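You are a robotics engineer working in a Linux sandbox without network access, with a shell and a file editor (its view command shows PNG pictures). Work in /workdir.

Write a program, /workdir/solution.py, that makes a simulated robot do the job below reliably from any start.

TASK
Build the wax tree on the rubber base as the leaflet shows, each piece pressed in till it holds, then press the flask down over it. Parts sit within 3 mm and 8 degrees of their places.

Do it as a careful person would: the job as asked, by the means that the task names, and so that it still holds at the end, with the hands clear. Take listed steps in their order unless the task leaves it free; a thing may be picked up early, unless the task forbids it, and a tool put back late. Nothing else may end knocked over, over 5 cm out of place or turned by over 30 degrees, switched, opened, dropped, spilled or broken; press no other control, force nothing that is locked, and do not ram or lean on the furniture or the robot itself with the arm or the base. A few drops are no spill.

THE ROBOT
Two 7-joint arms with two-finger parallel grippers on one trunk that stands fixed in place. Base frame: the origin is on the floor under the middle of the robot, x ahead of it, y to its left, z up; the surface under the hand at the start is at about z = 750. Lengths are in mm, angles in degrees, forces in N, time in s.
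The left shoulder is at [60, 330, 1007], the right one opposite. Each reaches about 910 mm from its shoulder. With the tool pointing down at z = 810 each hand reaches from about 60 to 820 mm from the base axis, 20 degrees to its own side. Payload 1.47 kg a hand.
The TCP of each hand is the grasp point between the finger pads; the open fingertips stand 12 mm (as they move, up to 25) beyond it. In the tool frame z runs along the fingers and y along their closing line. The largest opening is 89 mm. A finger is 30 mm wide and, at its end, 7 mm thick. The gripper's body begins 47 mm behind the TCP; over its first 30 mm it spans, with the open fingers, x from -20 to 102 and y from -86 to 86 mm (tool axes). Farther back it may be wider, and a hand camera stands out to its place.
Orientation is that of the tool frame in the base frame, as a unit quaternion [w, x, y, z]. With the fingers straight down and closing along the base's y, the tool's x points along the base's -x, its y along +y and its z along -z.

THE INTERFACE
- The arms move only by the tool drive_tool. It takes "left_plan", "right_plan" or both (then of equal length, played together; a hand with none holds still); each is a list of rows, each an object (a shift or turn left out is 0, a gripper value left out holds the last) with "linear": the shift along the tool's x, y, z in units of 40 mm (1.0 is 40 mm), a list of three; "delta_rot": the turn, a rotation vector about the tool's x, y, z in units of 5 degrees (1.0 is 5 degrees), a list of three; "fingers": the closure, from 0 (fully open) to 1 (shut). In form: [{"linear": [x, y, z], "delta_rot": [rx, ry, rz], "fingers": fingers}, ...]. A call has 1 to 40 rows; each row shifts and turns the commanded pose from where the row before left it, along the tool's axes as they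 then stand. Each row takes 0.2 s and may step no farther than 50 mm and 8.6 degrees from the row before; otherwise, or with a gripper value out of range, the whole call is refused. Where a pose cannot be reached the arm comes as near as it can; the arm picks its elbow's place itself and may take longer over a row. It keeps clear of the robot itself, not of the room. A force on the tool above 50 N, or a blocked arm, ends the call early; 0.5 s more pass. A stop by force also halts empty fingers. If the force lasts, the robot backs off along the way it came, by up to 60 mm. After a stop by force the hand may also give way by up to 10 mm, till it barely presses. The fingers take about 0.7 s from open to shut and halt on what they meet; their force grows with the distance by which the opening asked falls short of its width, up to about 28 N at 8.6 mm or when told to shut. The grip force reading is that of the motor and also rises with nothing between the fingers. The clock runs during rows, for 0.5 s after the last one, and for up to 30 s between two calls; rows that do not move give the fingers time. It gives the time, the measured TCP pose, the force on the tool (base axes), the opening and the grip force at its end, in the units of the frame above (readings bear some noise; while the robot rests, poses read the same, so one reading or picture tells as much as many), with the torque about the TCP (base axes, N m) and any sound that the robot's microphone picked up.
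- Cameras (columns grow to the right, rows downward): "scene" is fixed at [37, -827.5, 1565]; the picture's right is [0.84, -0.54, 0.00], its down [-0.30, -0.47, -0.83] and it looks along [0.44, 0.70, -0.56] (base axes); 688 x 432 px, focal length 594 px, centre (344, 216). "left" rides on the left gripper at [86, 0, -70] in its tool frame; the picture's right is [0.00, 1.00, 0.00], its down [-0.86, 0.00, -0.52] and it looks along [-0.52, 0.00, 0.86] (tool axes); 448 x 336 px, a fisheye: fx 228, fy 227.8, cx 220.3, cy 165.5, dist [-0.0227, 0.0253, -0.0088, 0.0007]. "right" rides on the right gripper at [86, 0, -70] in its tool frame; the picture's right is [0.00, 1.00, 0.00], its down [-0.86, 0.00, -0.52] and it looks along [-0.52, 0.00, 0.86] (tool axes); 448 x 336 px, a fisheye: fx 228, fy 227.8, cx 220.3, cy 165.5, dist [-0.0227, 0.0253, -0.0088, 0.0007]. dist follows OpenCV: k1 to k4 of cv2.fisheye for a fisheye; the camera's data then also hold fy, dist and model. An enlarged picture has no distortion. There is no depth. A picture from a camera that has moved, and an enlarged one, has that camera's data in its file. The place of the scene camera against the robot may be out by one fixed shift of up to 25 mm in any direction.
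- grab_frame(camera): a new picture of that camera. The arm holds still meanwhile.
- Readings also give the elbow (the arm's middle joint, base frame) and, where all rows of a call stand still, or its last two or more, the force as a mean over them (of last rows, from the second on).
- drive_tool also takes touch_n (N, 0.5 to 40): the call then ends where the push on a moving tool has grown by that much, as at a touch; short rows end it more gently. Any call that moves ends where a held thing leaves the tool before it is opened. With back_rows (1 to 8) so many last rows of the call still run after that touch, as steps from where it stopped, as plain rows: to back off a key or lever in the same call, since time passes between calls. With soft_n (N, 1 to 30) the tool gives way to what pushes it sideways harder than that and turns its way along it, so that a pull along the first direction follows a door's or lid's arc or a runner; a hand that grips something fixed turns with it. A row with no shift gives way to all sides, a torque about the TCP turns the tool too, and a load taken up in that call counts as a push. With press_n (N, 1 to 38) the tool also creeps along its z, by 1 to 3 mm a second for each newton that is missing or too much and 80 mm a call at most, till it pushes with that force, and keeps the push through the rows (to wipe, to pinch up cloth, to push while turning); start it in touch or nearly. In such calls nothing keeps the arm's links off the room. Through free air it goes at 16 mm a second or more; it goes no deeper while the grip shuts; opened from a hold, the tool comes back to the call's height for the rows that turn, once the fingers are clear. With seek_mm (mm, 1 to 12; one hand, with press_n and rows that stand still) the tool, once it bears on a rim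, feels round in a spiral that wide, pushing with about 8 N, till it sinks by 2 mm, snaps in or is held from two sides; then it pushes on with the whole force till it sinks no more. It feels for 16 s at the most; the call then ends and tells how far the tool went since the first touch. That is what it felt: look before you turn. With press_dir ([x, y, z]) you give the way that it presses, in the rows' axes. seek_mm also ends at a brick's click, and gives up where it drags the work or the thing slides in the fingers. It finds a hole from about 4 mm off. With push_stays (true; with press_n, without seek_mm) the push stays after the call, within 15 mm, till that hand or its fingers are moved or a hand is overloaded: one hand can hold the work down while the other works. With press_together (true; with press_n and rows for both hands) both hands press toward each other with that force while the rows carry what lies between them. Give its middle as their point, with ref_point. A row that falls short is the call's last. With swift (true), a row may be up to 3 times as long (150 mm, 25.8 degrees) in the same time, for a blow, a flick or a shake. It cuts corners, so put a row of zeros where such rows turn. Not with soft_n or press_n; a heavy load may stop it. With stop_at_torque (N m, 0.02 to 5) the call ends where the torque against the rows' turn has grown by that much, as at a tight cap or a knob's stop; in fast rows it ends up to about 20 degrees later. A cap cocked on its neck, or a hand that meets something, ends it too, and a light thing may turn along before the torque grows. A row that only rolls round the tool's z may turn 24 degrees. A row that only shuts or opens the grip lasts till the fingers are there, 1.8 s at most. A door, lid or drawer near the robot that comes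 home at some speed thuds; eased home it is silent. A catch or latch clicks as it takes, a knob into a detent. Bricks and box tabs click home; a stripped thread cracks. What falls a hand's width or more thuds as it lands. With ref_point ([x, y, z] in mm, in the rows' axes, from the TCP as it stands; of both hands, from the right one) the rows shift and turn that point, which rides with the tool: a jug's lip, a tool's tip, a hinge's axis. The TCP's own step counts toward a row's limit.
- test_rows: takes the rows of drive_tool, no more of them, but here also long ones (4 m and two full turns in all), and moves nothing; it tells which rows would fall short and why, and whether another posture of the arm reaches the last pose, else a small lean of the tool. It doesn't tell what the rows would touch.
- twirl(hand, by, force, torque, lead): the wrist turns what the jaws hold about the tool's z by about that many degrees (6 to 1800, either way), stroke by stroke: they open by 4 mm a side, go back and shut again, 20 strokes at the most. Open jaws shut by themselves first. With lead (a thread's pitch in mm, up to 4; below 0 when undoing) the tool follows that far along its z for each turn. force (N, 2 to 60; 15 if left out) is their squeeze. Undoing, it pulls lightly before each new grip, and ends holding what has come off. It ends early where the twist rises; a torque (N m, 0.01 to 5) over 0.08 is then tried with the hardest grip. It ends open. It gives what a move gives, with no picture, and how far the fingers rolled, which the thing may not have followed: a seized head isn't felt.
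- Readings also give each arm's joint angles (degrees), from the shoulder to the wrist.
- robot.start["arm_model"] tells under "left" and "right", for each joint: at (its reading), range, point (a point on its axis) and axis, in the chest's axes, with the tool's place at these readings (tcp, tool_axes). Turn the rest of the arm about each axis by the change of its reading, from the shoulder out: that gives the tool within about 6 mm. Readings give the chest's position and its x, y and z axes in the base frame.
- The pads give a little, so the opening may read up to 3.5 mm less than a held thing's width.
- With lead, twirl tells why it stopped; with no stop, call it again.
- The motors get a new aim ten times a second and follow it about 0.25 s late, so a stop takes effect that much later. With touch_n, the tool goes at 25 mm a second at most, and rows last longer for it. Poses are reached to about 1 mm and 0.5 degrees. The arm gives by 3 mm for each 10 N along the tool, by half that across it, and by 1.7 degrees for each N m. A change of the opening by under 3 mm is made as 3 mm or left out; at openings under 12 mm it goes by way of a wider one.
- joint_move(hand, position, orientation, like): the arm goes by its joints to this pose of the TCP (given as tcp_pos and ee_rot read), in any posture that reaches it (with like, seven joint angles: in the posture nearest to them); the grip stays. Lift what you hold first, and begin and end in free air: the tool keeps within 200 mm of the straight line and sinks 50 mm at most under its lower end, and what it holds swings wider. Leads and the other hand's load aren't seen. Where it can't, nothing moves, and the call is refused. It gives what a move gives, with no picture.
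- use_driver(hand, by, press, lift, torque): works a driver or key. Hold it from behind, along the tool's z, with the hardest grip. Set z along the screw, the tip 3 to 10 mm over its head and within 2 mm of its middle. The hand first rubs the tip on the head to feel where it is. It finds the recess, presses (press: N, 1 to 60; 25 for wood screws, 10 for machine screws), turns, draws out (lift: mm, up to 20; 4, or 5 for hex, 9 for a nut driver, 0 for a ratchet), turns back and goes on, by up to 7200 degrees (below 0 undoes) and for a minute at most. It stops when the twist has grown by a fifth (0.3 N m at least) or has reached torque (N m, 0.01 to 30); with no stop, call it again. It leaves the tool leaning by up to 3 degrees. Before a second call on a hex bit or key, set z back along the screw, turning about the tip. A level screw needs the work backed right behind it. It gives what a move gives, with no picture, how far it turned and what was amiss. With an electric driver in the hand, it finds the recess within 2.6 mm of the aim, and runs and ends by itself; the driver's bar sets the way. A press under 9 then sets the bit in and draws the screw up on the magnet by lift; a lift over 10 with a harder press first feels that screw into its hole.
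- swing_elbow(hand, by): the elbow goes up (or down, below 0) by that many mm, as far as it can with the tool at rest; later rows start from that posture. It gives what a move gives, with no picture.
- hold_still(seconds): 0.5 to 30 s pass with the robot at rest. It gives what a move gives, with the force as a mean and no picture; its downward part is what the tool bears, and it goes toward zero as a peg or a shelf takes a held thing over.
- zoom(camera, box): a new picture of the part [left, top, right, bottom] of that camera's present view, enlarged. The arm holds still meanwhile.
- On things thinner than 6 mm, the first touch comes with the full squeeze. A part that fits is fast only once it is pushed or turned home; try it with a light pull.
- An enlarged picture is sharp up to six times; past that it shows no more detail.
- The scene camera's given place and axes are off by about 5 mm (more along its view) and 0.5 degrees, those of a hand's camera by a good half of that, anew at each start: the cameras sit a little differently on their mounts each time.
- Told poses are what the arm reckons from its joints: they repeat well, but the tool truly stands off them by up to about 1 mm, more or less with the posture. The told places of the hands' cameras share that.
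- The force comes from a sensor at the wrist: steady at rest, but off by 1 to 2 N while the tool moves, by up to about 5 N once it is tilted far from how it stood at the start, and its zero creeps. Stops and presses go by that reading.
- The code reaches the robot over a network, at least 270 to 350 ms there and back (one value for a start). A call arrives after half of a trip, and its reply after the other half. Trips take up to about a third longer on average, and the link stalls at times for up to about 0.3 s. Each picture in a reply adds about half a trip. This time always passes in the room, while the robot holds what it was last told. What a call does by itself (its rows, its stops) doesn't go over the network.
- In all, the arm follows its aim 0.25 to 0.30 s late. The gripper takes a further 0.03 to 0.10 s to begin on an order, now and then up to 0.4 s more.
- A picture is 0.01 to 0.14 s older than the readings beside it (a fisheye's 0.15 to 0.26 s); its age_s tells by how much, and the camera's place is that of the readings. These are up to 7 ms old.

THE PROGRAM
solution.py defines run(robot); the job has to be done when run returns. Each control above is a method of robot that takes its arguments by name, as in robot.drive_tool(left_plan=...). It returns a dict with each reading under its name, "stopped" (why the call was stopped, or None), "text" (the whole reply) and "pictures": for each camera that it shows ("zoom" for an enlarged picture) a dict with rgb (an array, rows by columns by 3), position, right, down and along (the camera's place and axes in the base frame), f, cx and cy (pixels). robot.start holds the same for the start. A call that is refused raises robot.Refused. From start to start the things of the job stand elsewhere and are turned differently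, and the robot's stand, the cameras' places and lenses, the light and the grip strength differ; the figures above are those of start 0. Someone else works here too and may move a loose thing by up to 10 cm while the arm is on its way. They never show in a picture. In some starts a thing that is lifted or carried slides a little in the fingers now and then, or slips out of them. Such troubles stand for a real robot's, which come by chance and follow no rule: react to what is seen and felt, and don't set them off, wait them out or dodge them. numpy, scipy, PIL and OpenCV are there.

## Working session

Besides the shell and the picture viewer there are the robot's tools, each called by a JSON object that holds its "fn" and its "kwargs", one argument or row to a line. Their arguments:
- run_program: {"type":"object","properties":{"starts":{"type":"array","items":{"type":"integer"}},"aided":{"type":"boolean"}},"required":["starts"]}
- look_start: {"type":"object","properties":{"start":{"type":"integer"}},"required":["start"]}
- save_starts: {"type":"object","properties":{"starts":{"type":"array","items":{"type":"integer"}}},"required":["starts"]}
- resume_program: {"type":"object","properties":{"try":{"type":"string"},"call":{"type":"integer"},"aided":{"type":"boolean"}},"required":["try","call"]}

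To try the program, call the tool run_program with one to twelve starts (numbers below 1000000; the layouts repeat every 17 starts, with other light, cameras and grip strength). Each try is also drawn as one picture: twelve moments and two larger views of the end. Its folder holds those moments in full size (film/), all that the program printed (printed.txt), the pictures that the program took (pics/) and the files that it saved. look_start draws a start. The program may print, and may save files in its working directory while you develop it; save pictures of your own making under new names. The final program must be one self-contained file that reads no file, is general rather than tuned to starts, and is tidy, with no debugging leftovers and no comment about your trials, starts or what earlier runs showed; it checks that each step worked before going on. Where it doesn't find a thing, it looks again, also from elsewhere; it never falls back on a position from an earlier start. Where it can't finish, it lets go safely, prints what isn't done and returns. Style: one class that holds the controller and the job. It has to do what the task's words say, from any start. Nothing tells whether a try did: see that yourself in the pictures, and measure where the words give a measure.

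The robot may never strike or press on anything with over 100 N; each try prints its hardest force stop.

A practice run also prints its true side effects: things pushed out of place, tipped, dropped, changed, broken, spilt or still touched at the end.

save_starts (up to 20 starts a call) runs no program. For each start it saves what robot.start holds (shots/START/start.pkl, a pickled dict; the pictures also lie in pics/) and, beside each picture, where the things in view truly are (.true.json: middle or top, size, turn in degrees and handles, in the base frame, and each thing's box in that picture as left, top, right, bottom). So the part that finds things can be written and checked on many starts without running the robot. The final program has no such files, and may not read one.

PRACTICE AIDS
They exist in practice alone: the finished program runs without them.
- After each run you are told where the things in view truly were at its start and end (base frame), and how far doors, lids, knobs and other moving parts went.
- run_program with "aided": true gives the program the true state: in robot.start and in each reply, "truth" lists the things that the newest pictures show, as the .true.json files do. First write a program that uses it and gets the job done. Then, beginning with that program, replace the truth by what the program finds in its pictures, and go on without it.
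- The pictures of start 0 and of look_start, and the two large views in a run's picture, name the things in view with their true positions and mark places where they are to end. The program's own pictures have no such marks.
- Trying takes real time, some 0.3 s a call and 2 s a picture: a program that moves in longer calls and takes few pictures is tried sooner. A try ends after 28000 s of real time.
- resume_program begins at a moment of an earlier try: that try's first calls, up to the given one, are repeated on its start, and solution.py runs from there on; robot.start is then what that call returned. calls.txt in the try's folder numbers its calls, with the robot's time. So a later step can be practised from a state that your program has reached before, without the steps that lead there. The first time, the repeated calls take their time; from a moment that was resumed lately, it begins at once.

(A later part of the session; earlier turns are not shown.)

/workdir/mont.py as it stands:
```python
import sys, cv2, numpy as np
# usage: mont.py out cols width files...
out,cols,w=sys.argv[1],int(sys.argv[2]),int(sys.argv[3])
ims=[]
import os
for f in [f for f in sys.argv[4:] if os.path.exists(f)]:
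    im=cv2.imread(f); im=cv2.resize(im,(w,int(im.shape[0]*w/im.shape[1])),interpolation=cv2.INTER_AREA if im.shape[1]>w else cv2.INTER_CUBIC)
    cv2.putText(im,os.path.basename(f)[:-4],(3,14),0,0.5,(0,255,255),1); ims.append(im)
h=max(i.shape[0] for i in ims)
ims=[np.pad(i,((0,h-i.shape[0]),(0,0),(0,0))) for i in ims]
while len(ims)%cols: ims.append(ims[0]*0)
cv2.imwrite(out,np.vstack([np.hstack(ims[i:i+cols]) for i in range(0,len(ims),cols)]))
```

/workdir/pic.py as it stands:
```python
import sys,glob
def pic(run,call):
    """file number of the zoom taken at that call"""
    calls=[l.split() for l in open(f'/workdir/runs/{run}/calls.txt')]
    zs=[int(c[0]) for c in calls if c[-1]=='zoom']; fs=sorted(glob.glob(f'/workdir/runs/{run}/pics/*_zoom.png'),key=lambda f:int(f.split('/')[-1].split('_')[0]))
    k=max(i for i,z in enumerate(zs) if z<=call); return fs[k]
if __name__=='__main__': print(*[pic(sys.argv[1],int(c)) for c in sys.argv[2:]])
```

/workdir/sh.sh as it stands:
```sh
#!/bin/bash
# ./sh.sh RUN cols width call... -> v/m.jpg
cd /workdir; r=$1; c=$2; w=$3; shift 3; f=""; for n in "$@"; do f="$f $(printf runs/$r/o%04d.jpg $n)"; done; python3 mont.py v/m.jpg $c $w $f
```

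View /workdir/v/m1.jpg

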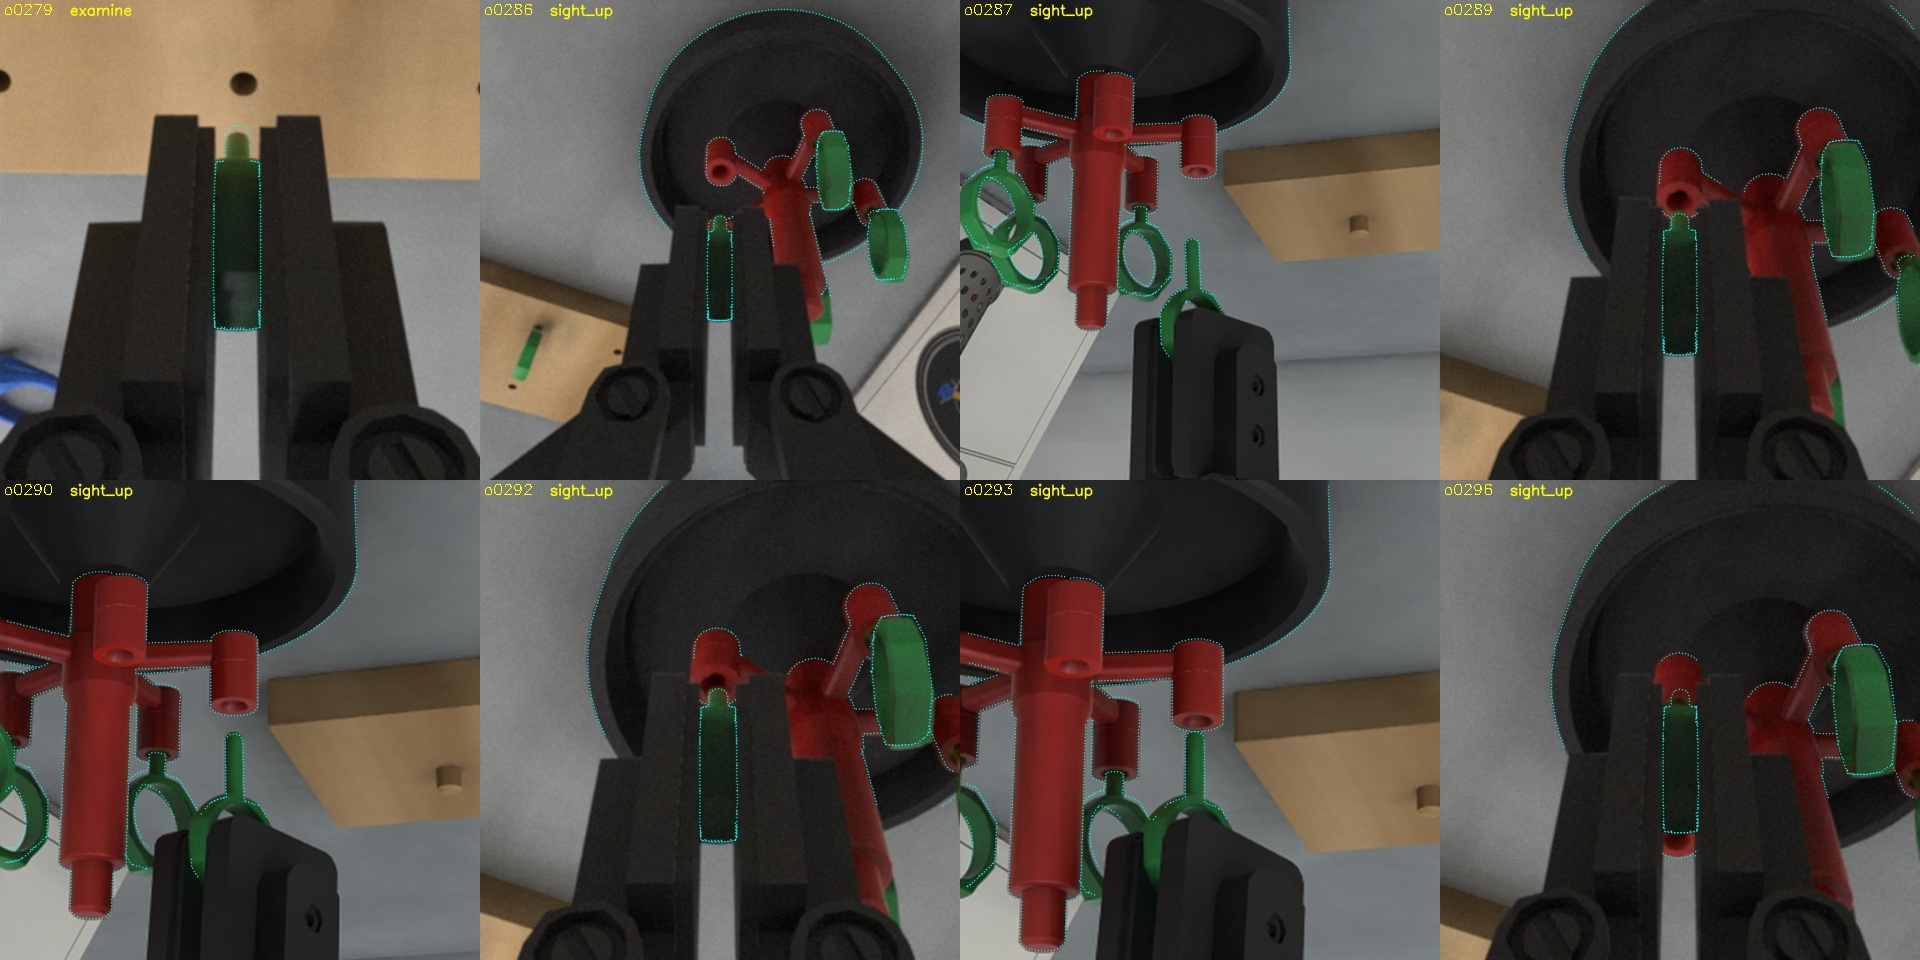

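View /workdir/v/m.jpg

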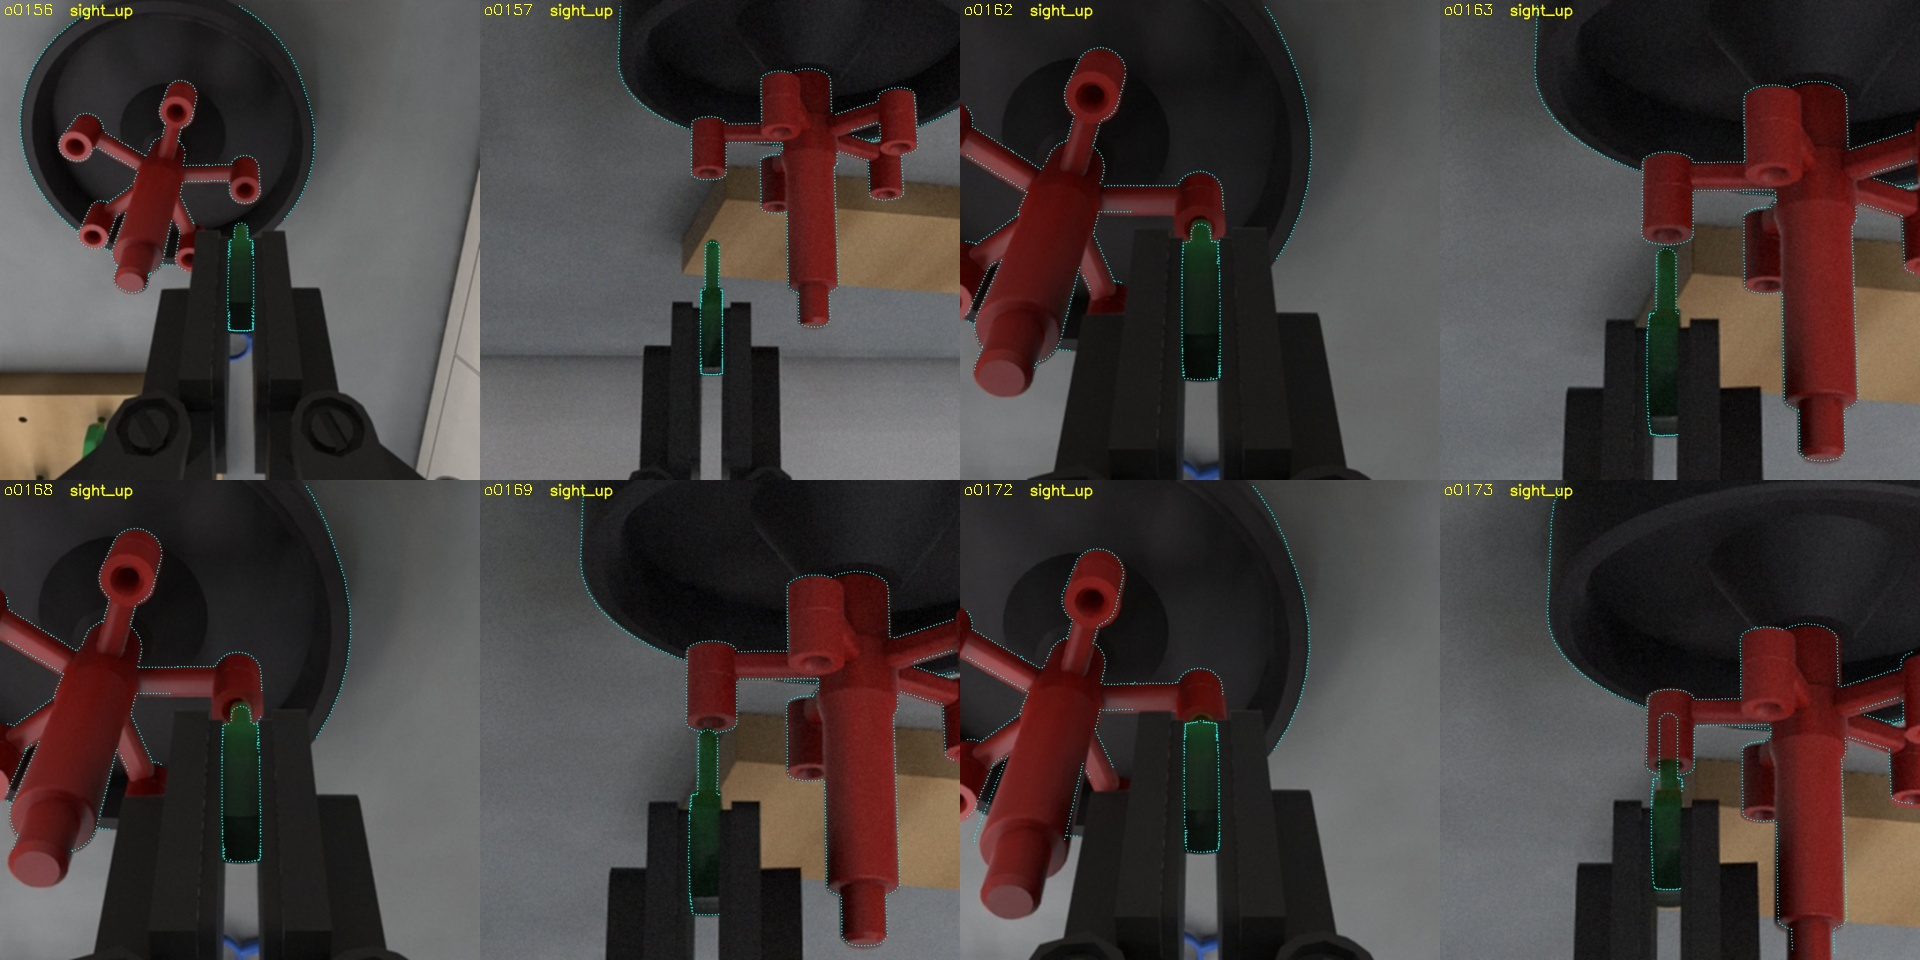

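```bash
cd /workdir && awk -F'[][ ]' '$2>=243 && $2<=262 || $2>=335 && $2<=356 || $2>=575' runs/025_start22/log.txt | grep -v guess | cut -c1-190; python3 mont.py v/m.jpg 4 480 runs/025_start19/o0573.jpg runs/025_start19/o0575.jpg $(python3 pic.py 025_start22 344 349 351) runs/025_start22/o0601.jpg runs/025_start22/o0603.jpg runs/025_start22/o0595.jpg
```

```text
[243 435]   fit examine | m0.72 n208 0.7 -0.0 1.1 -0.0 0.3 -0.0
[243 435]  lift True l [716.  183.3 862.6] o5.9 F[ 0.   0.2 -0.3] (4s)
[243 435] move !! False l [716.  183.3 862.6] o5.9 F[ 0.   0.2 -0.3] (130s)
[247 442]   fit examine | m0.78 n213 0.7 0.0 1.1 0.0 0.7 -0.0
[249 447]    touch row 6 
[249 447]   lower True l [497.  269.8 794.6] o5.9 F[-0.3  0.   0.3] tip[-189.6   86.9    4.8] (1s)
[251 450]  set_down True l [497.8 278.7 823.6] o12.8 F[-0.2  0.1 -0.2] (7s)
[251 450] recover None l [497.8 278.7 823.6] o12.8 F[-0.2  0.1 -0.2] (7s)
[251 450] === part 3 band
[259 465] locate  band [564.8  23.9 771.9] tilt 0 s0.92 m1.00 (6s)
[259 465] route  band home 3 grasps left room 3.5 1.3 ease 25 z[-0.  0. -1.] take[ 31  34   0  98   0  47 -59] put[ 12  48   0  66   0  65 -75] (2s)
[336 602]  fit sight_thing | m0.76 n646 -0.2 -0.8 0.1 -0.1 0.1 -1.2 | m0.99 n137 0.8 -0.6 -0.1 1.4 -0.2 -1.3
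[336 602] move True l [696.4 210.1 856. ] o12.8 F[-0.4 -0.1 -0.1] (35s)
[336 602] === part 5 band
[344 616] locate  band [497.3 277.4 766.9] tilt 1 s0.68 m0.93 (4s)
[344 616] route  band home 5 grasps left room 3.5 5.2 ease 25 z[-0. -0. -1.] take[  5  11   0 134   1  33  91] put[ 15  45   0  71   0  62 -73] (3s)
[349 628]   fit sight_thing | m0.82 n230 0.1 2.4 -2.4 -8.3 -0.4 -0.2
[351 632]   fit sight_thing | m0.60 n184 -0.0 -0.1 -0.2 0.4 -0.0 -0.6
[353 635]  pick !! False l [496.4 282.4 796. ] o0.0 F[-0.2 -0.2  0.7] (5s)
[353 635] move !! False l [496.4 282.4 796. ] o0.0 F[-0.2 -0.2  0.7] (5s)
[355 639] recover None l [495.8 279.5 825.6] o12.8 F[-0.3  0.  -0.5] (1s)
[355 639] === part 5 band
[575 1050]    touch row 8 
[575 1050]   lower True r [572.   98.1 775.1] o27.5 F[0.2 0.1 0.2] (1s)
[576 1052]  pick True r [572.   98.2 775.3] o20.0 F[ 0.   0.4 -0.2] (8s)
[578 1054]   fit examine | m0.86 n266 -0.9 0.0 0.7 1.9 -0.1 -0.1
[578 1054]  lift True r [572.5  98.3 800.3] o20.0 F[-0.1  0.2 -0.5] (2s)
[581 1061]   fit tree_stays | m0.77 n117 -2.0 0.7 -0.0 0.0 0.0 2.1
[582 1064]   watch None parked eye [-299.1  185.2  243.6] (1s)
[583 1064]   fit sight_up | m0.78 n255 1.9 0.2 -0.0 0.0 0.0 -1.5 | m0.90 n153 -0.7 -0.3 0.8 0.3 0.5 -0.1
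[585 1067]   fit sight_up | m0.72 n334 -0.3 -0.0 -0.0 0.0 0.0 -0.6 | m0.83 n206 -1.3 -0.1 1.2 0.7 -1.6 0.4
[587 1069]   fit sight_up | m0.73 n380 0.1 0.1 0.0 0.0 0.1 -0.3 | m0.82 n221 -1.3 -0.2 1.2 0.3 -1.3 0.1
[589 1075]   lower False r [695.6 181.4 873. ] o20.0 F[-3.6 -5.6  5.1] tip[26.2  0.9 92.4] (1s)
[590 1075]   fit sight_up | m0.69 n395 -0.4 0.1 -0.0 0.1 0.0 0.4 | m0.87 n186 -1.3 -0.0 1.4 1.9 -0.8 2.1
[590 1075]   sits True r [696.1 181.1 872.7] o20.0 F[-3.6 -5.6  5.1] tip[27.4  1.  92.1] (0s)
[590 1075]  insert True r [696.1 181.1 872.7] o20.0 F[-3.6 -5.6  5.1] (14s)
[593 1079]  fit sight_thing | m0.76 n419 0.2 0.1 0.0 0.0 0.0 -0.2 | m0.96 n131 0.4 -0.2 -0.0 1.0 1.3 -4.2
[593 1079] move True r [665.6 178.1 874.2] o24.0 F[-3.6 -5.1  5.1] (26s)
[593 1079] === part 9 signet
[593 1079] locate  signet [717.6 183.5 859.3] tilt 0 s0.00 m0.96 (0s)
[593 1079] route  signet home 9 grasps left room 1.3 2.2 ease 22 z[-0.  0. -1.] take[ 12  46   0  61   0  72 -74] put[ 12  46   0  61   0  71 -71] (1s)
[600 1096]   fit sight_thing | m0.81 n1037 0.6 -1.4 0.1 -0.0 -0.0 -0.4 | m0.98 n123 0.7 -0.9 -0.0 0.6 0.2 0.3
[602 1100]   fit sight_thing | m0.78 n967 -0.0 -0.3 0.0 -0.0 -0.0 0.0 | m0.99 n127 0.1 -0.1 -0.0 0.0 0.0 -0.2
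[603 1102]   touch row 5 
[604 1104]  pick !! False l [718.3 181.9 927.6] o16.5 F[ 0.3 -0.3  0.1] (8s)
[604 1104] move !! False l [718.3 181.9 927.6] o16.5 F[ 0.3 -0.3  0.1] (8s)
[604 1104] recover None l [718.3 181.9 927.6] o16.5 F[ 0.3 -0.3  0.1] (0s)
[604 1104] === part 9 signet
[604 1104] locate  signet [718.2 181.8 859.3] tilt 0 s0.00 m0.99 (0s)
[604 1104] route  signet home 9 grasps left room 1.3 2.2 ease 21 z[ 0. -0. -1.] take[ 12  46   0  61   0  72 105] put[ 12  46   0  61   0  72 108] (1s)
[609 1115]   fit sight_thing | m0.68 n1036 -0.6 0.1 0.1 -0.0 0.0 0.1 | m1.00 n127 -0.3 0.1 0.0 0.7 0.2 -0.2
[611 1118]   fit sight_thing | m0.65 n929 0.1 0.1 0.1 -0.0 0.0 0.1 | m0.94 n119 0.4 -0.1 -0.1 1.2 0.2 0.0
[612 1121]   touch row 5 
[613 1123]  pick !! False l [717.9 182.6 928. ] o16.5 F[ 0.1 -0.1  0.1] (6s)
[613 1123] move !! False l [717.9 182.6 928. ] o16.5 F[ 0.1 -0.1  0.1] (6s)
[613 1123] recover None l [717.9 182.6 928. ] o16.5 F[ 0.1 -0.1  0.1] (0s)
[613 1123] === part 9 signet
[613 1123] locate  signet [717.8 182.1 859.4] tilt 0 s0.00 m0.94 (0s)
[613 1123] route  signet home 9 grasps left room 1.3 2.2 ease 21 z[-0. -0. -1.] take[ 12  46   0  60   0  72 105] put[ 12  46   0  60   0  72 108] (0s)
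[618 1130]   fit sight_thing | m0.68 n1031 0.2 0.2 0.1 -0.0 0.0 -0.1 | m1.00 n129 0.5 -0.2 -0.0 0.3 -0.0 0.4
[620 1133]   fit sight_thing | m0.67 n965 -0.1 -0.1 0.1 -0.0 0.1 0.1 | m0.82 n129 0.1 -0.2 0.1 1.6 0.2 0.0
[621 1136]   touch row 5 
[622 1138]  pick !! False l [718.1 177.1 927.3] o16.5 F[-0.2 -0.3  0. ] (5s)
[622 1138] move !! False l [718.1 177.1 927.3] o16.5 F[-0.2 -0.3  0. ] (5s)
[622 1138] recover None l [718.1 177.1 927.3] o16.5 F[-0.2 -0.3  0. ] (0s)
[622 1138] !! ERROR snags
[622 1138] END
```

View /workdir/v/m.jpg

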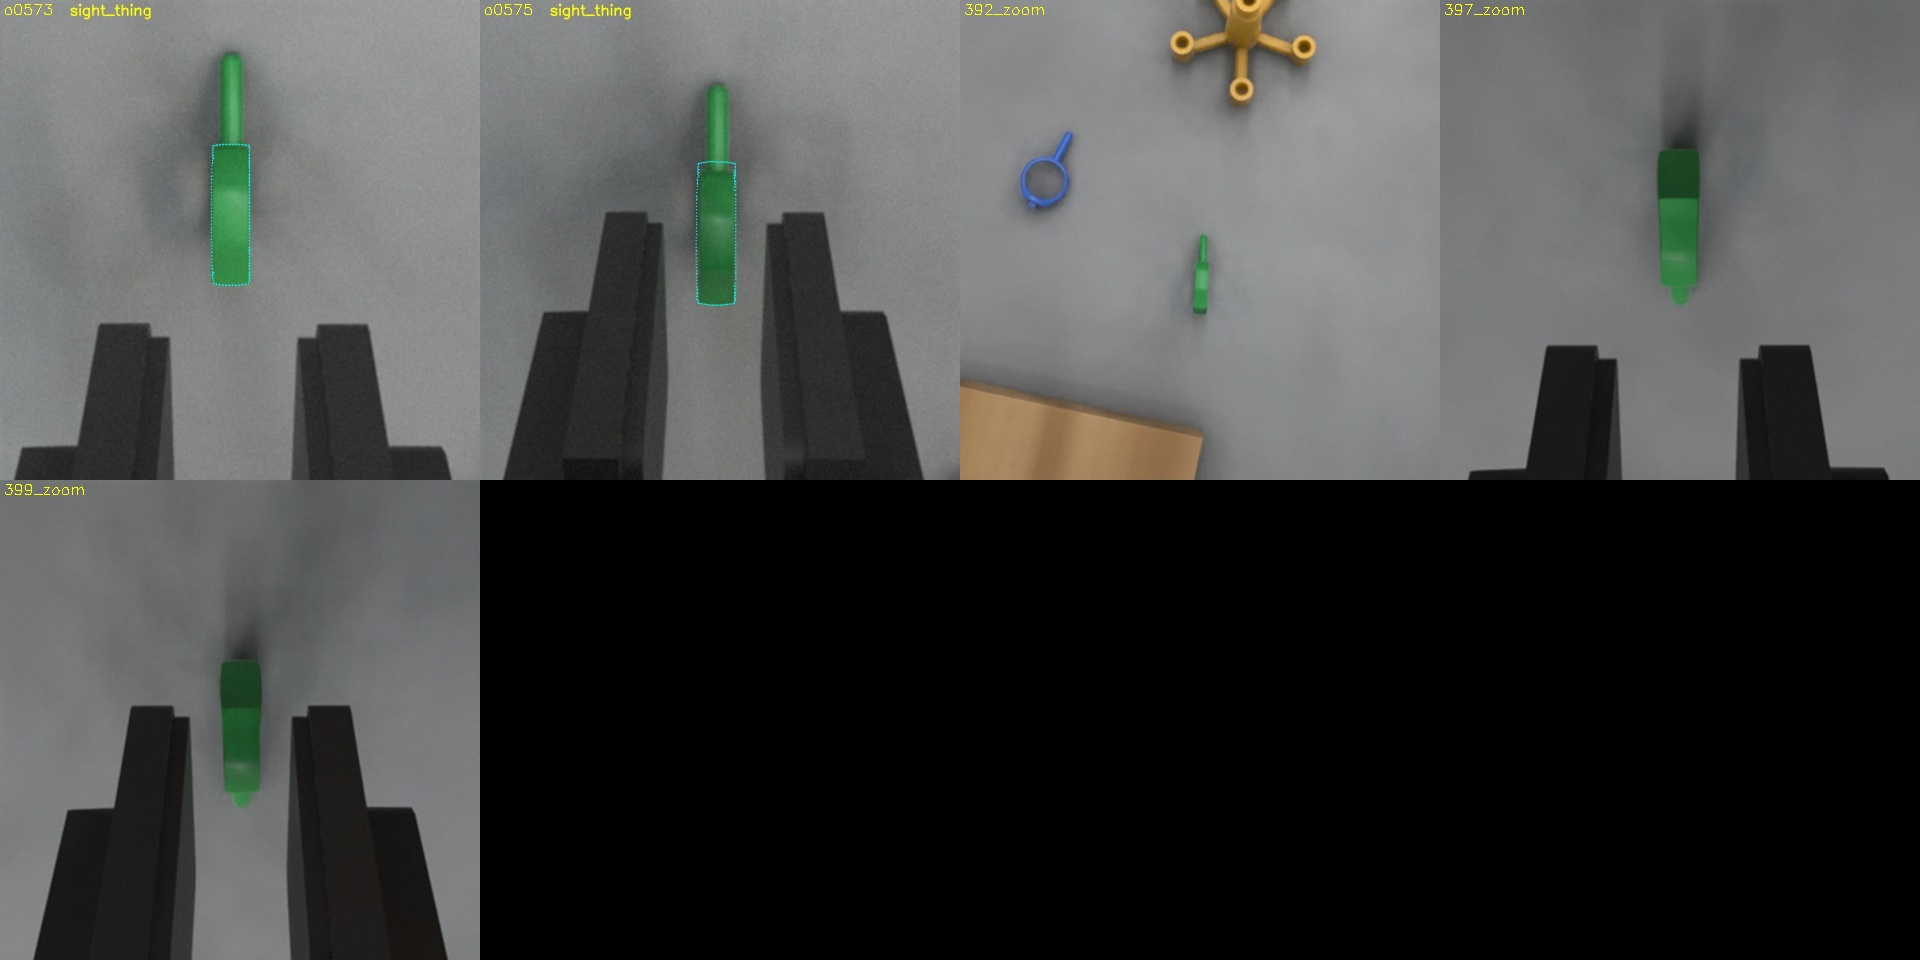

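```bash
cd /workdir && awk '$1>=598 && $1<=622' runs/025_start22/log2.txt | cut -c1-160; ./sh.sh 025_start22 3 640 600 602 620; cp v/m.jpg v/m2.jpg; ls runs/025_start22/film
```

```text
598 drive_tool l [607.1, 208.5, 976.9] o16.5 F[-0.2, -0.1, 0.2] M[0.02, -0.03, -0.02] 
599 drive_tool l [717.5, 182.6, 939.0] o16.5 F[0.1, -0.2, 0.3] M[0.04, 0.01, 0.0] 
600 zoom 
601 drive_tool l [718.1, 182.9, 909.0] o16.5 F[0.1, 0.0, 0.1] M[0.01, 0.0, 0.0] 
602 zoom 
603 drive_tool l [718.0, 181.9, 897.8] o16.5 F[0.0, -0.1, 0.6] M[0.02, 0.04, 0.0] 
604 drive_tool l [718.3, 181.9, 927.6] o16.5 F[0.3, -0.3, 0.1] M[0.06, 0.04, -0.01] 
605 drive_tool l [606.3, 207.2, 989.7] o16.5 F[-0.2, 0.0, 0.1] M[0.02, -0.03, 0.01] 
606 joint_move l [606.1, 207.1, 989.9] o16.5 F[-0.2, -0.2, 0.2] M[0.04, -0.02, -0.02] 
607 drive_tool l [606.1, 207.1, 989.9] o16.5 F[-0.1, -0.3, 0.3] M[0.05, -0.01, -0.01] 
608 drive_tool l [718.4, 181.4, 938.7] o16.5 F[0.3, -0.3, 0.0] M[0.03, 0.03, -0.01] 
609 zoom 
610 drive_tool l [717.6, 182.6, 909.2] o16.5 F[0.1, -0.2, 0.4] M[0.02, 0.01, 0.0] 
611 zoom 
612 drive_tool l [717.5, 182.9, 897.5] o16.5 F[0.0, 0.0, 1.0] M[-0.01, 0.01, 0.0] 
613 drive_tool l [717.9, 182.6, 928.0] o16.5 F[0.1, -0.1, 0.1] M[0.01, 0.01, 0.0] 
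614 drive_tool l [606.0, 207.9, 989.6] o16.5 F[-0.6, -0.1, -0.5] M[0.01, -0.09, -0.01] 
615 joint_move l [606.2, 204.3, 990.2] o16.5 F[0.1, 0.2, -0.2] M[-0.02, 0.01, 0.0] 
616 drive_tool l [606.2, 204.2, 990.4] o16.5 F[0.1, 0.1, -0.2] M[0.0, 0.01, 0.0] 
617 drive_tool l [717.7, 177.5, 938.3] o16.5 F[-0.6, 0.1, 0.2] M[-0.01, -0.08, -0.01] 
618 zoom 
619 drive_tool l [718.3, 178.5, 908.1] o16.5 F[0.1, 0.0, 0.2] M[0.0, 0.01, 0.01] 
620 zoom 
621 drive_tool l [718.2, 177.4, 897.2] o16.5 F[-0.2, 0.1, 0.4] M[0.02, 0.0, -0.01] 
622 drive_tool l [718.1, 177.1, 927.3] o16.5 F[-0.2, -0.3, 0.0] M[0.05, -0.02, 0.0] 
00_0s.png
01_39s.png
02_95s.png
03_135s.png
04_187s.png
05_269s.png
06_373s.png
07_514s.png
08_709s.png
09_829s.png
10_970s.png
11_1138s.png
```

View /workdir/v/m2.jpg

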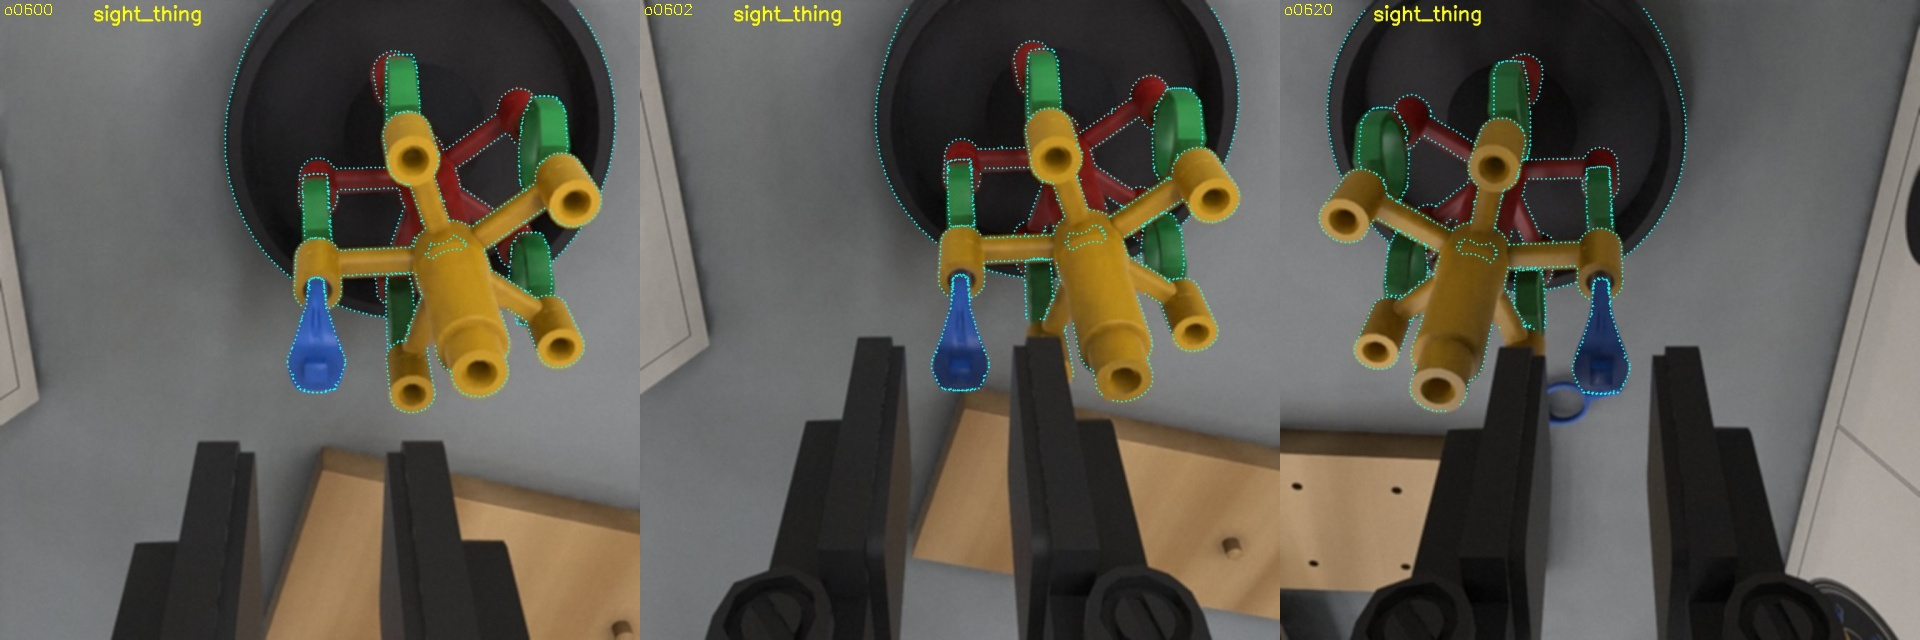

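```bash
cd /workdir && grep -h "route  signet\|route  dome" runs/025_start1[78]/log.txt | cut -c1-110; grep -A8 "route  signet home 9" runs/025_start18/log.txt | cut -c1-150
```

```text
[707 1345] route  signet seat 9 grasps left room 3.5 4.0 ease 20 z[-0.7 -0.7 -0.1] take[ 12  27   0 114   0  3
[741 1407] route  signet home 9 grasps left room 3.0 2.2 ease 25 z[-0.  0. -1.] take[ 21   2   0 127   0  50  
[764 1449] route  signet seat 10 grasps left room 1.6 5.2 ease 2 z[-0.3 -1.  -0.1] take[   5   30   43  120  -
[798 1504] route  signet home 10 grasps left room 1.3 6.0 ease 25 z[-0.  0. -1.] take[ 19  -3   0 133   0  49 
[821 1546] route  signet seat 11 grasps left room 3.5 6.0 ease 19 z[ 0.4  0.9 -0.1] take[  19   51    0   71  
[849 1598] route  signet home 11 grasps left room 2.4 5.7 ease 25 z[ 0. -0. -1.] take[ 25   1   0 128   0  50 
[869 1636] route  signet table None rough_grasps left room 3.5 6.0 ease 14 z[ 0.  0. -1.] take[   7   67   36 
[894 1685] route  signet seat 12 grasps left room 3.5 5.2 ease 3 z[ 1.   0.2 -0.1] take[ 18  35   0 100   0  4
[927 1744] route  signet home 12 grasps left room 3.0 5.2 ease 25 z[-0. -0. -1.] take[ 20  -7   0 138   0  49 
[950 1788] route  signet seat 13 grasps left room 3.5 6.0 ease 15 z[ 0.9  0.5 -0.2] take[ -2  -2   0 156   1  
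[983 1845] route  signet home 13 grasps left room 1.5 5.2 ease 25 z[-0. -0. -1.] take[ 26  -3   0 134   0  49 
[1005 1886] route  dome drag left [-60.6 -35.    0. ] (4s)
[1018 1923] route  dome table None grasps left room 2.8 6.0 ease 19 z[-0. -0. -1.] take[ 74  46 -41  94  36  5
[1045 1975] route  dome seat 14 grasps left room 3.3 6.0 ease 16 z[ 0.9  0.5 -0.2] take[ 55  43 -43 101  38  5
[1085 2072] route  dome home 14 grasps left room 3.0 6.0 ease 25 z[ 0. -0. -1.] take[ 22  -4   0 129   0  54 -
[410 728] route  signet drag left [-100.    0.    0.] (37s)
[426 785] route  signet table None rough_grasps left room 0.7 6.0 ease 25 z[ 0. -0. -1.] take[ 24  39   0  93 
[451 845] route  signet seat 9 grasps right room 3.5 4.9 ease 21 z[ 1.  -0.1 -0.1] take[ 42  22   0 122   0  3
[493 923] route  signet home 9 grasps left room 2.9 2.4 ease 25 z[ 0.  0. -1.] take[ 14  30   0  86   0  62 -9
[515 965] route  signet seat 10 grasps left room 3.5 6.0 ease 17 z[-0.3 -0.9 -0.2] take[  8  14   0 134   5  3
[556 1037] route  signet home 10 grasps left room 1.3 5.8 ease 25 z[ 0.  0. -1.] take[13 25  0 95  0 59 -5] pu
[579 1079] route  signet seat 11 grasps left room 3.5 4.6 ease 20 z[ 0.3  0.9 -0.1] take[39 42  0 87  0 49 74]
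[607 1129] route  signet home 11 grasps left room 1.9 5.7 ease 25 z[-0.  0. -1.] take[18 29  0 90  0 60 -2] pu
[628 1168] route  signet seat 12 grasps left room 3.5 4.0 ease 8 z[ 1.   0.2 -0.1] take[ 47  47   0  79   0  5
[657 1222] route  signet home 12 grasps left room 2.5 3.0 ease 25 z[-0.  0. -1.] take[ 14  20   0 102   0  56 
[677 1260] route  signet drag left [-70.7  70.7   0. ] (6s)
[692 1302] route  signet drag left [-70.7  70.7   0. ] (7s)
[707 1343] route  signet drag left [-70.7  70.7   0. ] (6s)
[722 1384] route  signet drag left [-70.7  70.7   0. ] (7s)
[737 1426] route  signet drag left [-70.7  70.7   0. ] (9s)
[752 1467] route  signet drag left [-50.   86.6   0. ] (7s)
[767 1505] route  signet table None rough_grasps right room 1.9 6.0 ease 24 z[-0.  0. -1.] take[ -16   38   38
[794 1557] route  signet seat 13 grasps left room 3.5 4.1 ease 13 z[ 0.9  0.4 -0.1] take[ 47  47   0  80   0  
[823 1611] route  signet home 13 grasps left room 1.5 5.2 ease 25 z[-0.  0. -1.] take[ 18  23   0  98   0  57 
[842 1646] route  dome seat 14 grasps left room 3.3 6.0 ease 16 z[ 0.8  0.6 -0.2] take[ 22  21   0 124   0  34
[872 1704] route  dome home 14 grasps left room 3.0 6.0 ease 25 z[-0.  0. -1.] take[ 16  24   0  92   0  63 -2
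[493 923] route  signet home 9 grasps left room 2.9 2.4 ease 25 z[ 0.  0. -1.] take[ 14  30   0  86   0  62 -93] put[ 14  30   0  87   0  61 -78] (1s)
[501 941]   fit sight_thing | m0.84 n997 -0.3 -0.4 0.1 -0.0 -0.1 0.1 | m0.99 n111 0.2 0.1 -0.0 0.6 -0.9 -1.0
[503 944]   fit sight_thing | m0.84 n933 -0.2 -0.2 0.2 -0.0 -0.1 -0.0 | m1.00 n137 0.0 -0.0 -0.0 0.1 -0.4 0.7
[505 948]  pick True l [650.1 171.6 894.2] o9.2 F[ 0.2 -1.4 -0.8] (9s)
[506 950]  twist True l [647.8 171.8 894. ] o9.2 F[ 0.4 -1.1 -0.9] (1s)
[507 953]    heard: snap 16 [('heard', 'snap')]
[507 953]   push True l [652.8 171.4 890. ] o9.2 F[ 2.  -0.8 16.2] tip[33.4 -0.6 87. ] (1s)
[507 953]  press True l [652.8 171.4 890. ] o9.2 F[ 2.  -0.8 16.2] (1s)
[510 957]  fit sight_thing | m0.82 n969 0.3 0.6 0.2 -0.0 -0.1 -0.5 | m0.99 n128 0.0 -0.2 -0.1 0.4 0.0 0.1
```

```bash
cd /workdir && awk -F'[][ ]' '$2>=668 && $2<=770' runs/025_start18/log.txt | grep -v guess | cut -c1-150; awk '$1>=677 && $1<=692' runs/025_start18/log2.txt | cut -c1-130; python3 mont.py v/m.jpg 4 480 $(python3 pic.py 025_start18 677 692 707 722 737 752 767)
```

```text
[668 1245]    heard: snap 16 [('heard', 'snap')]
[668 1245]   push True l [603.8 187.4 889.4] o9.2 F[-2.9  0.3 15.5] tip[-17.8  16.   89.3] (2s)
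[668 1245]  press True l [603.8 187.4 889.4] o9.2 F[-2.9  0.3 15.5] (2s)
[671 1249]  fit sight_thing | m0.89 n1108 0.0 -0.1 0.4 -0.1 -0.0 -0.7 | m1.00 n122 0.0 -0.3 -0.2 1.0 0.0 -0.5
[671 1249] move True l [600.  187.8 907.3] o13.6 F[ 0.4 -2.  -0.7] (11s)
[671 1249] === part 13 signet
[677 1260] locate  signet [ 594.5 -175.9  753.8] tilt 83 s0.84 m0.99 (4s)
[677 1260] route  signet drag left [-70.7  70.7   0. ] (6s)
[684 1284]   lower False l [ 591.5 -177.4  781.4] o0.0 F[ 0.2 -1.7 -0.1] (1s)
[686 1291]  drag True l [ 519.9 -106.8  812. ] o0.0 F[ 0.4 -1.5 -0.7] (8s)
[686 1291] move True l [ 519.9 -106.8  812. ] o0.0 F[ 0.4 -1.5 -0.7] (8s)
[686 1291] === part 13 signet
[692 1302] locate  signet [ 592.4 -174.6  753.8] tilt 85 s0.87 m0.99 (4s)
[692 1302] route  signet drag left [-70.7  70.7   0. ] (7s)
[699 1326]   lower False l [ 589.8 -175.2  781.2] o0.0 F[ 0.3 -1.8 -0.8] (1s)
[701 1333]  drag True l [ 518.1 -103.2  810.8] o0.0 F[ 0.2 -1.  -0.8] (7s)
[701 1333] move True l [ 518.1 -103.2  810.8] o0.0 F[ 0.2 -1.  -0.8] (7s)
[701 1333] === part 13 signet
[707 1343] locate  signet [ 588.4 -166.9  754.4] tilt 88 s0.83 m0.98 (3s)
[707 1343] route  signet drag left [-70.7  70.7   0. ] (6s)
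[714 1367]   lower False l [ 586.5 -166.8  781.4] o0.0 F[ 0.2 -1.5 -0.7] (2s)
[716 1374]  drag True l [516.3 -96.2 812.9] o0.0 F[ 0.5 -1.4 -0.6] (7s)
[716 1374] move True l [516.3 -96.2 812.9] o0.0 F[ 0.5 -1.4 -0.6] (7s)
[716 1374] === part 13 signet
[722 1384] locate  signet [ 586.8 -166.3  754. ] tilt 86 s0.87 m0.98 (3s)
[722 1384] route  signet drag left [-70.7  70.7   0. ] (7s)
[729 1408]   lower False l [ 584.9 -166.   781.1] o0.0 F[ 0.3 -1.3 -1.1] (1s)
[731 1416]  drag True l [513.9 -93.9 810.7] o0.0 F[ 0.3 -1.5 -0.9] (7s)
[731 1416] move True l [513.9 -93.9 810.7] o0.0 F[ 0.3 -1.5 -0.9] (7s)
[731 1416] === part 13 signet
[737 1426] locate  signet [ 584.6 -165.   754. ] tilt 86 s0.87 m1.00 (4s)
[737 1426] route  signet drag left [-70.7  70.7   0. ] (9s)
[744 1449]   lower False l [ 583.8 -165.   781.3] o0.0 F[ 0.2 -1.1 -0.9] (1s)
[746 1457]  drag True l [513.6 -94.6 812.1] o0.0 F[ 0.4 -1.3 -1.3] (8s)
[746 1457] move True l [513.6 -94.6 812.1] o0.0 F[ 0.4 -1.3 -1.3] (8s)
[746 1457] === part 13 signet
[752 1467] locate  signet [ 582.6 -161.3  753.9] tilt 86 s0.85 m0.99 (4s)
[752 1467] route  signet drag left [-50.   86.6   0. ] (7s)
[759 1490]   lower False l [ 582.3 -161.1  781. ] o0.0 F[ 0.2 -1.4 -1. ] (1s)
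[761 1498]  drag True l [531.9 -73.4 810.1] o0.0 F[ 0.6 -0.8 -1. ] (8s)
[761 1498] move True l [531.9 -73.4 810.1] o0.0 F[ 0.6 -0.8 -1. ] (8s)
[761 1498] === part 13 signet
[767 1505] locate  signet [ 580.7 -151.9  753.8] tilt 85 s0.76 m0.98 (4s)
[767 1505] route  signet table None rough_grasps right room 1.9 6.0 ease 24 z[-0.  0. -1.] take[ -16   38   38  105  -32   46 -120] put[ -17   26   39
677 zoom 
678 drive_tool r [555.3, -173.9, 984.2] o88.8 F[0.3, 0.4, 0.0] M[-0.07, 0.05, -0.05] 
679 joint_move r [329.9, -369.8, 1024.9] o88.8 F[-0.2, -0.3, -0.1] M[0.03, -0.02, -0.02] 
680 drive_tool r [330.2, -370.2, 1024.9] o88.8 F[0.1, 0.0, 0.2] M[-0.02, 0.01, -0.02] 
681 joint_move l [591.3, -177.5, 993.3] o13.6 F[0.0, -2.1, -0.8] M[0.2, -0.07, 0.17] 
682 drive_tool l [591.2, -177.5, 994.1] o0.0 F[0.7, -1.6, -0.6] M[0.16, 0.03, 0.09] 
683 drive_tool l [590.8, -176.9, 807.9] o0.0 F[0.5, -1.7, -0.8] M[0.15, -0.02, 0.1] 
684 drive_tool l [591.5, -177.4, 781.4] o0.0 F[0.2, -1.7, -0.1] M[0.21, 0.01, 0.13] 
685 drive_tool l [519.9, -106.9, 782.7] o0.0 F[0.2, -1.4, -0.4] M[0.14, -0.01, 0.1] 
686 drive_tool l [519.9, -106.8, 812.0] o0.0 F[0.4, -1.5, -0.7] M[0.13, -0.02, 0.08] 
687 drive_tool l [519.0, -107.0, 994.0] o0.0 F[0.4, -1.9, -0.7] M[0.17, -0.03, 0.14] 
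688 joint_move l [330.0, 369.8, 1024.6] o0.0 F[0.5, -1.5, -0.9] M[0.24, 0.07, 0.0] 
689 drive_tool l [330.0, 369.7, 1024.9] o0.0 F[0.4, -1.9, -0.5] M[0.29, 0.07, 0.0] 
690 joint_move r [485.5, -105.4, 983.5] o88.8 F[0.1, 0.2, 0.5] M[-0.05, 0.04, -0.05] 
691 drive_tool r [485.6, -105.2, 965.0] o88.8 F[0.0, 0.2, 0.3] M[-0.05, 0.01, -0.04] 
692 zoom 
```

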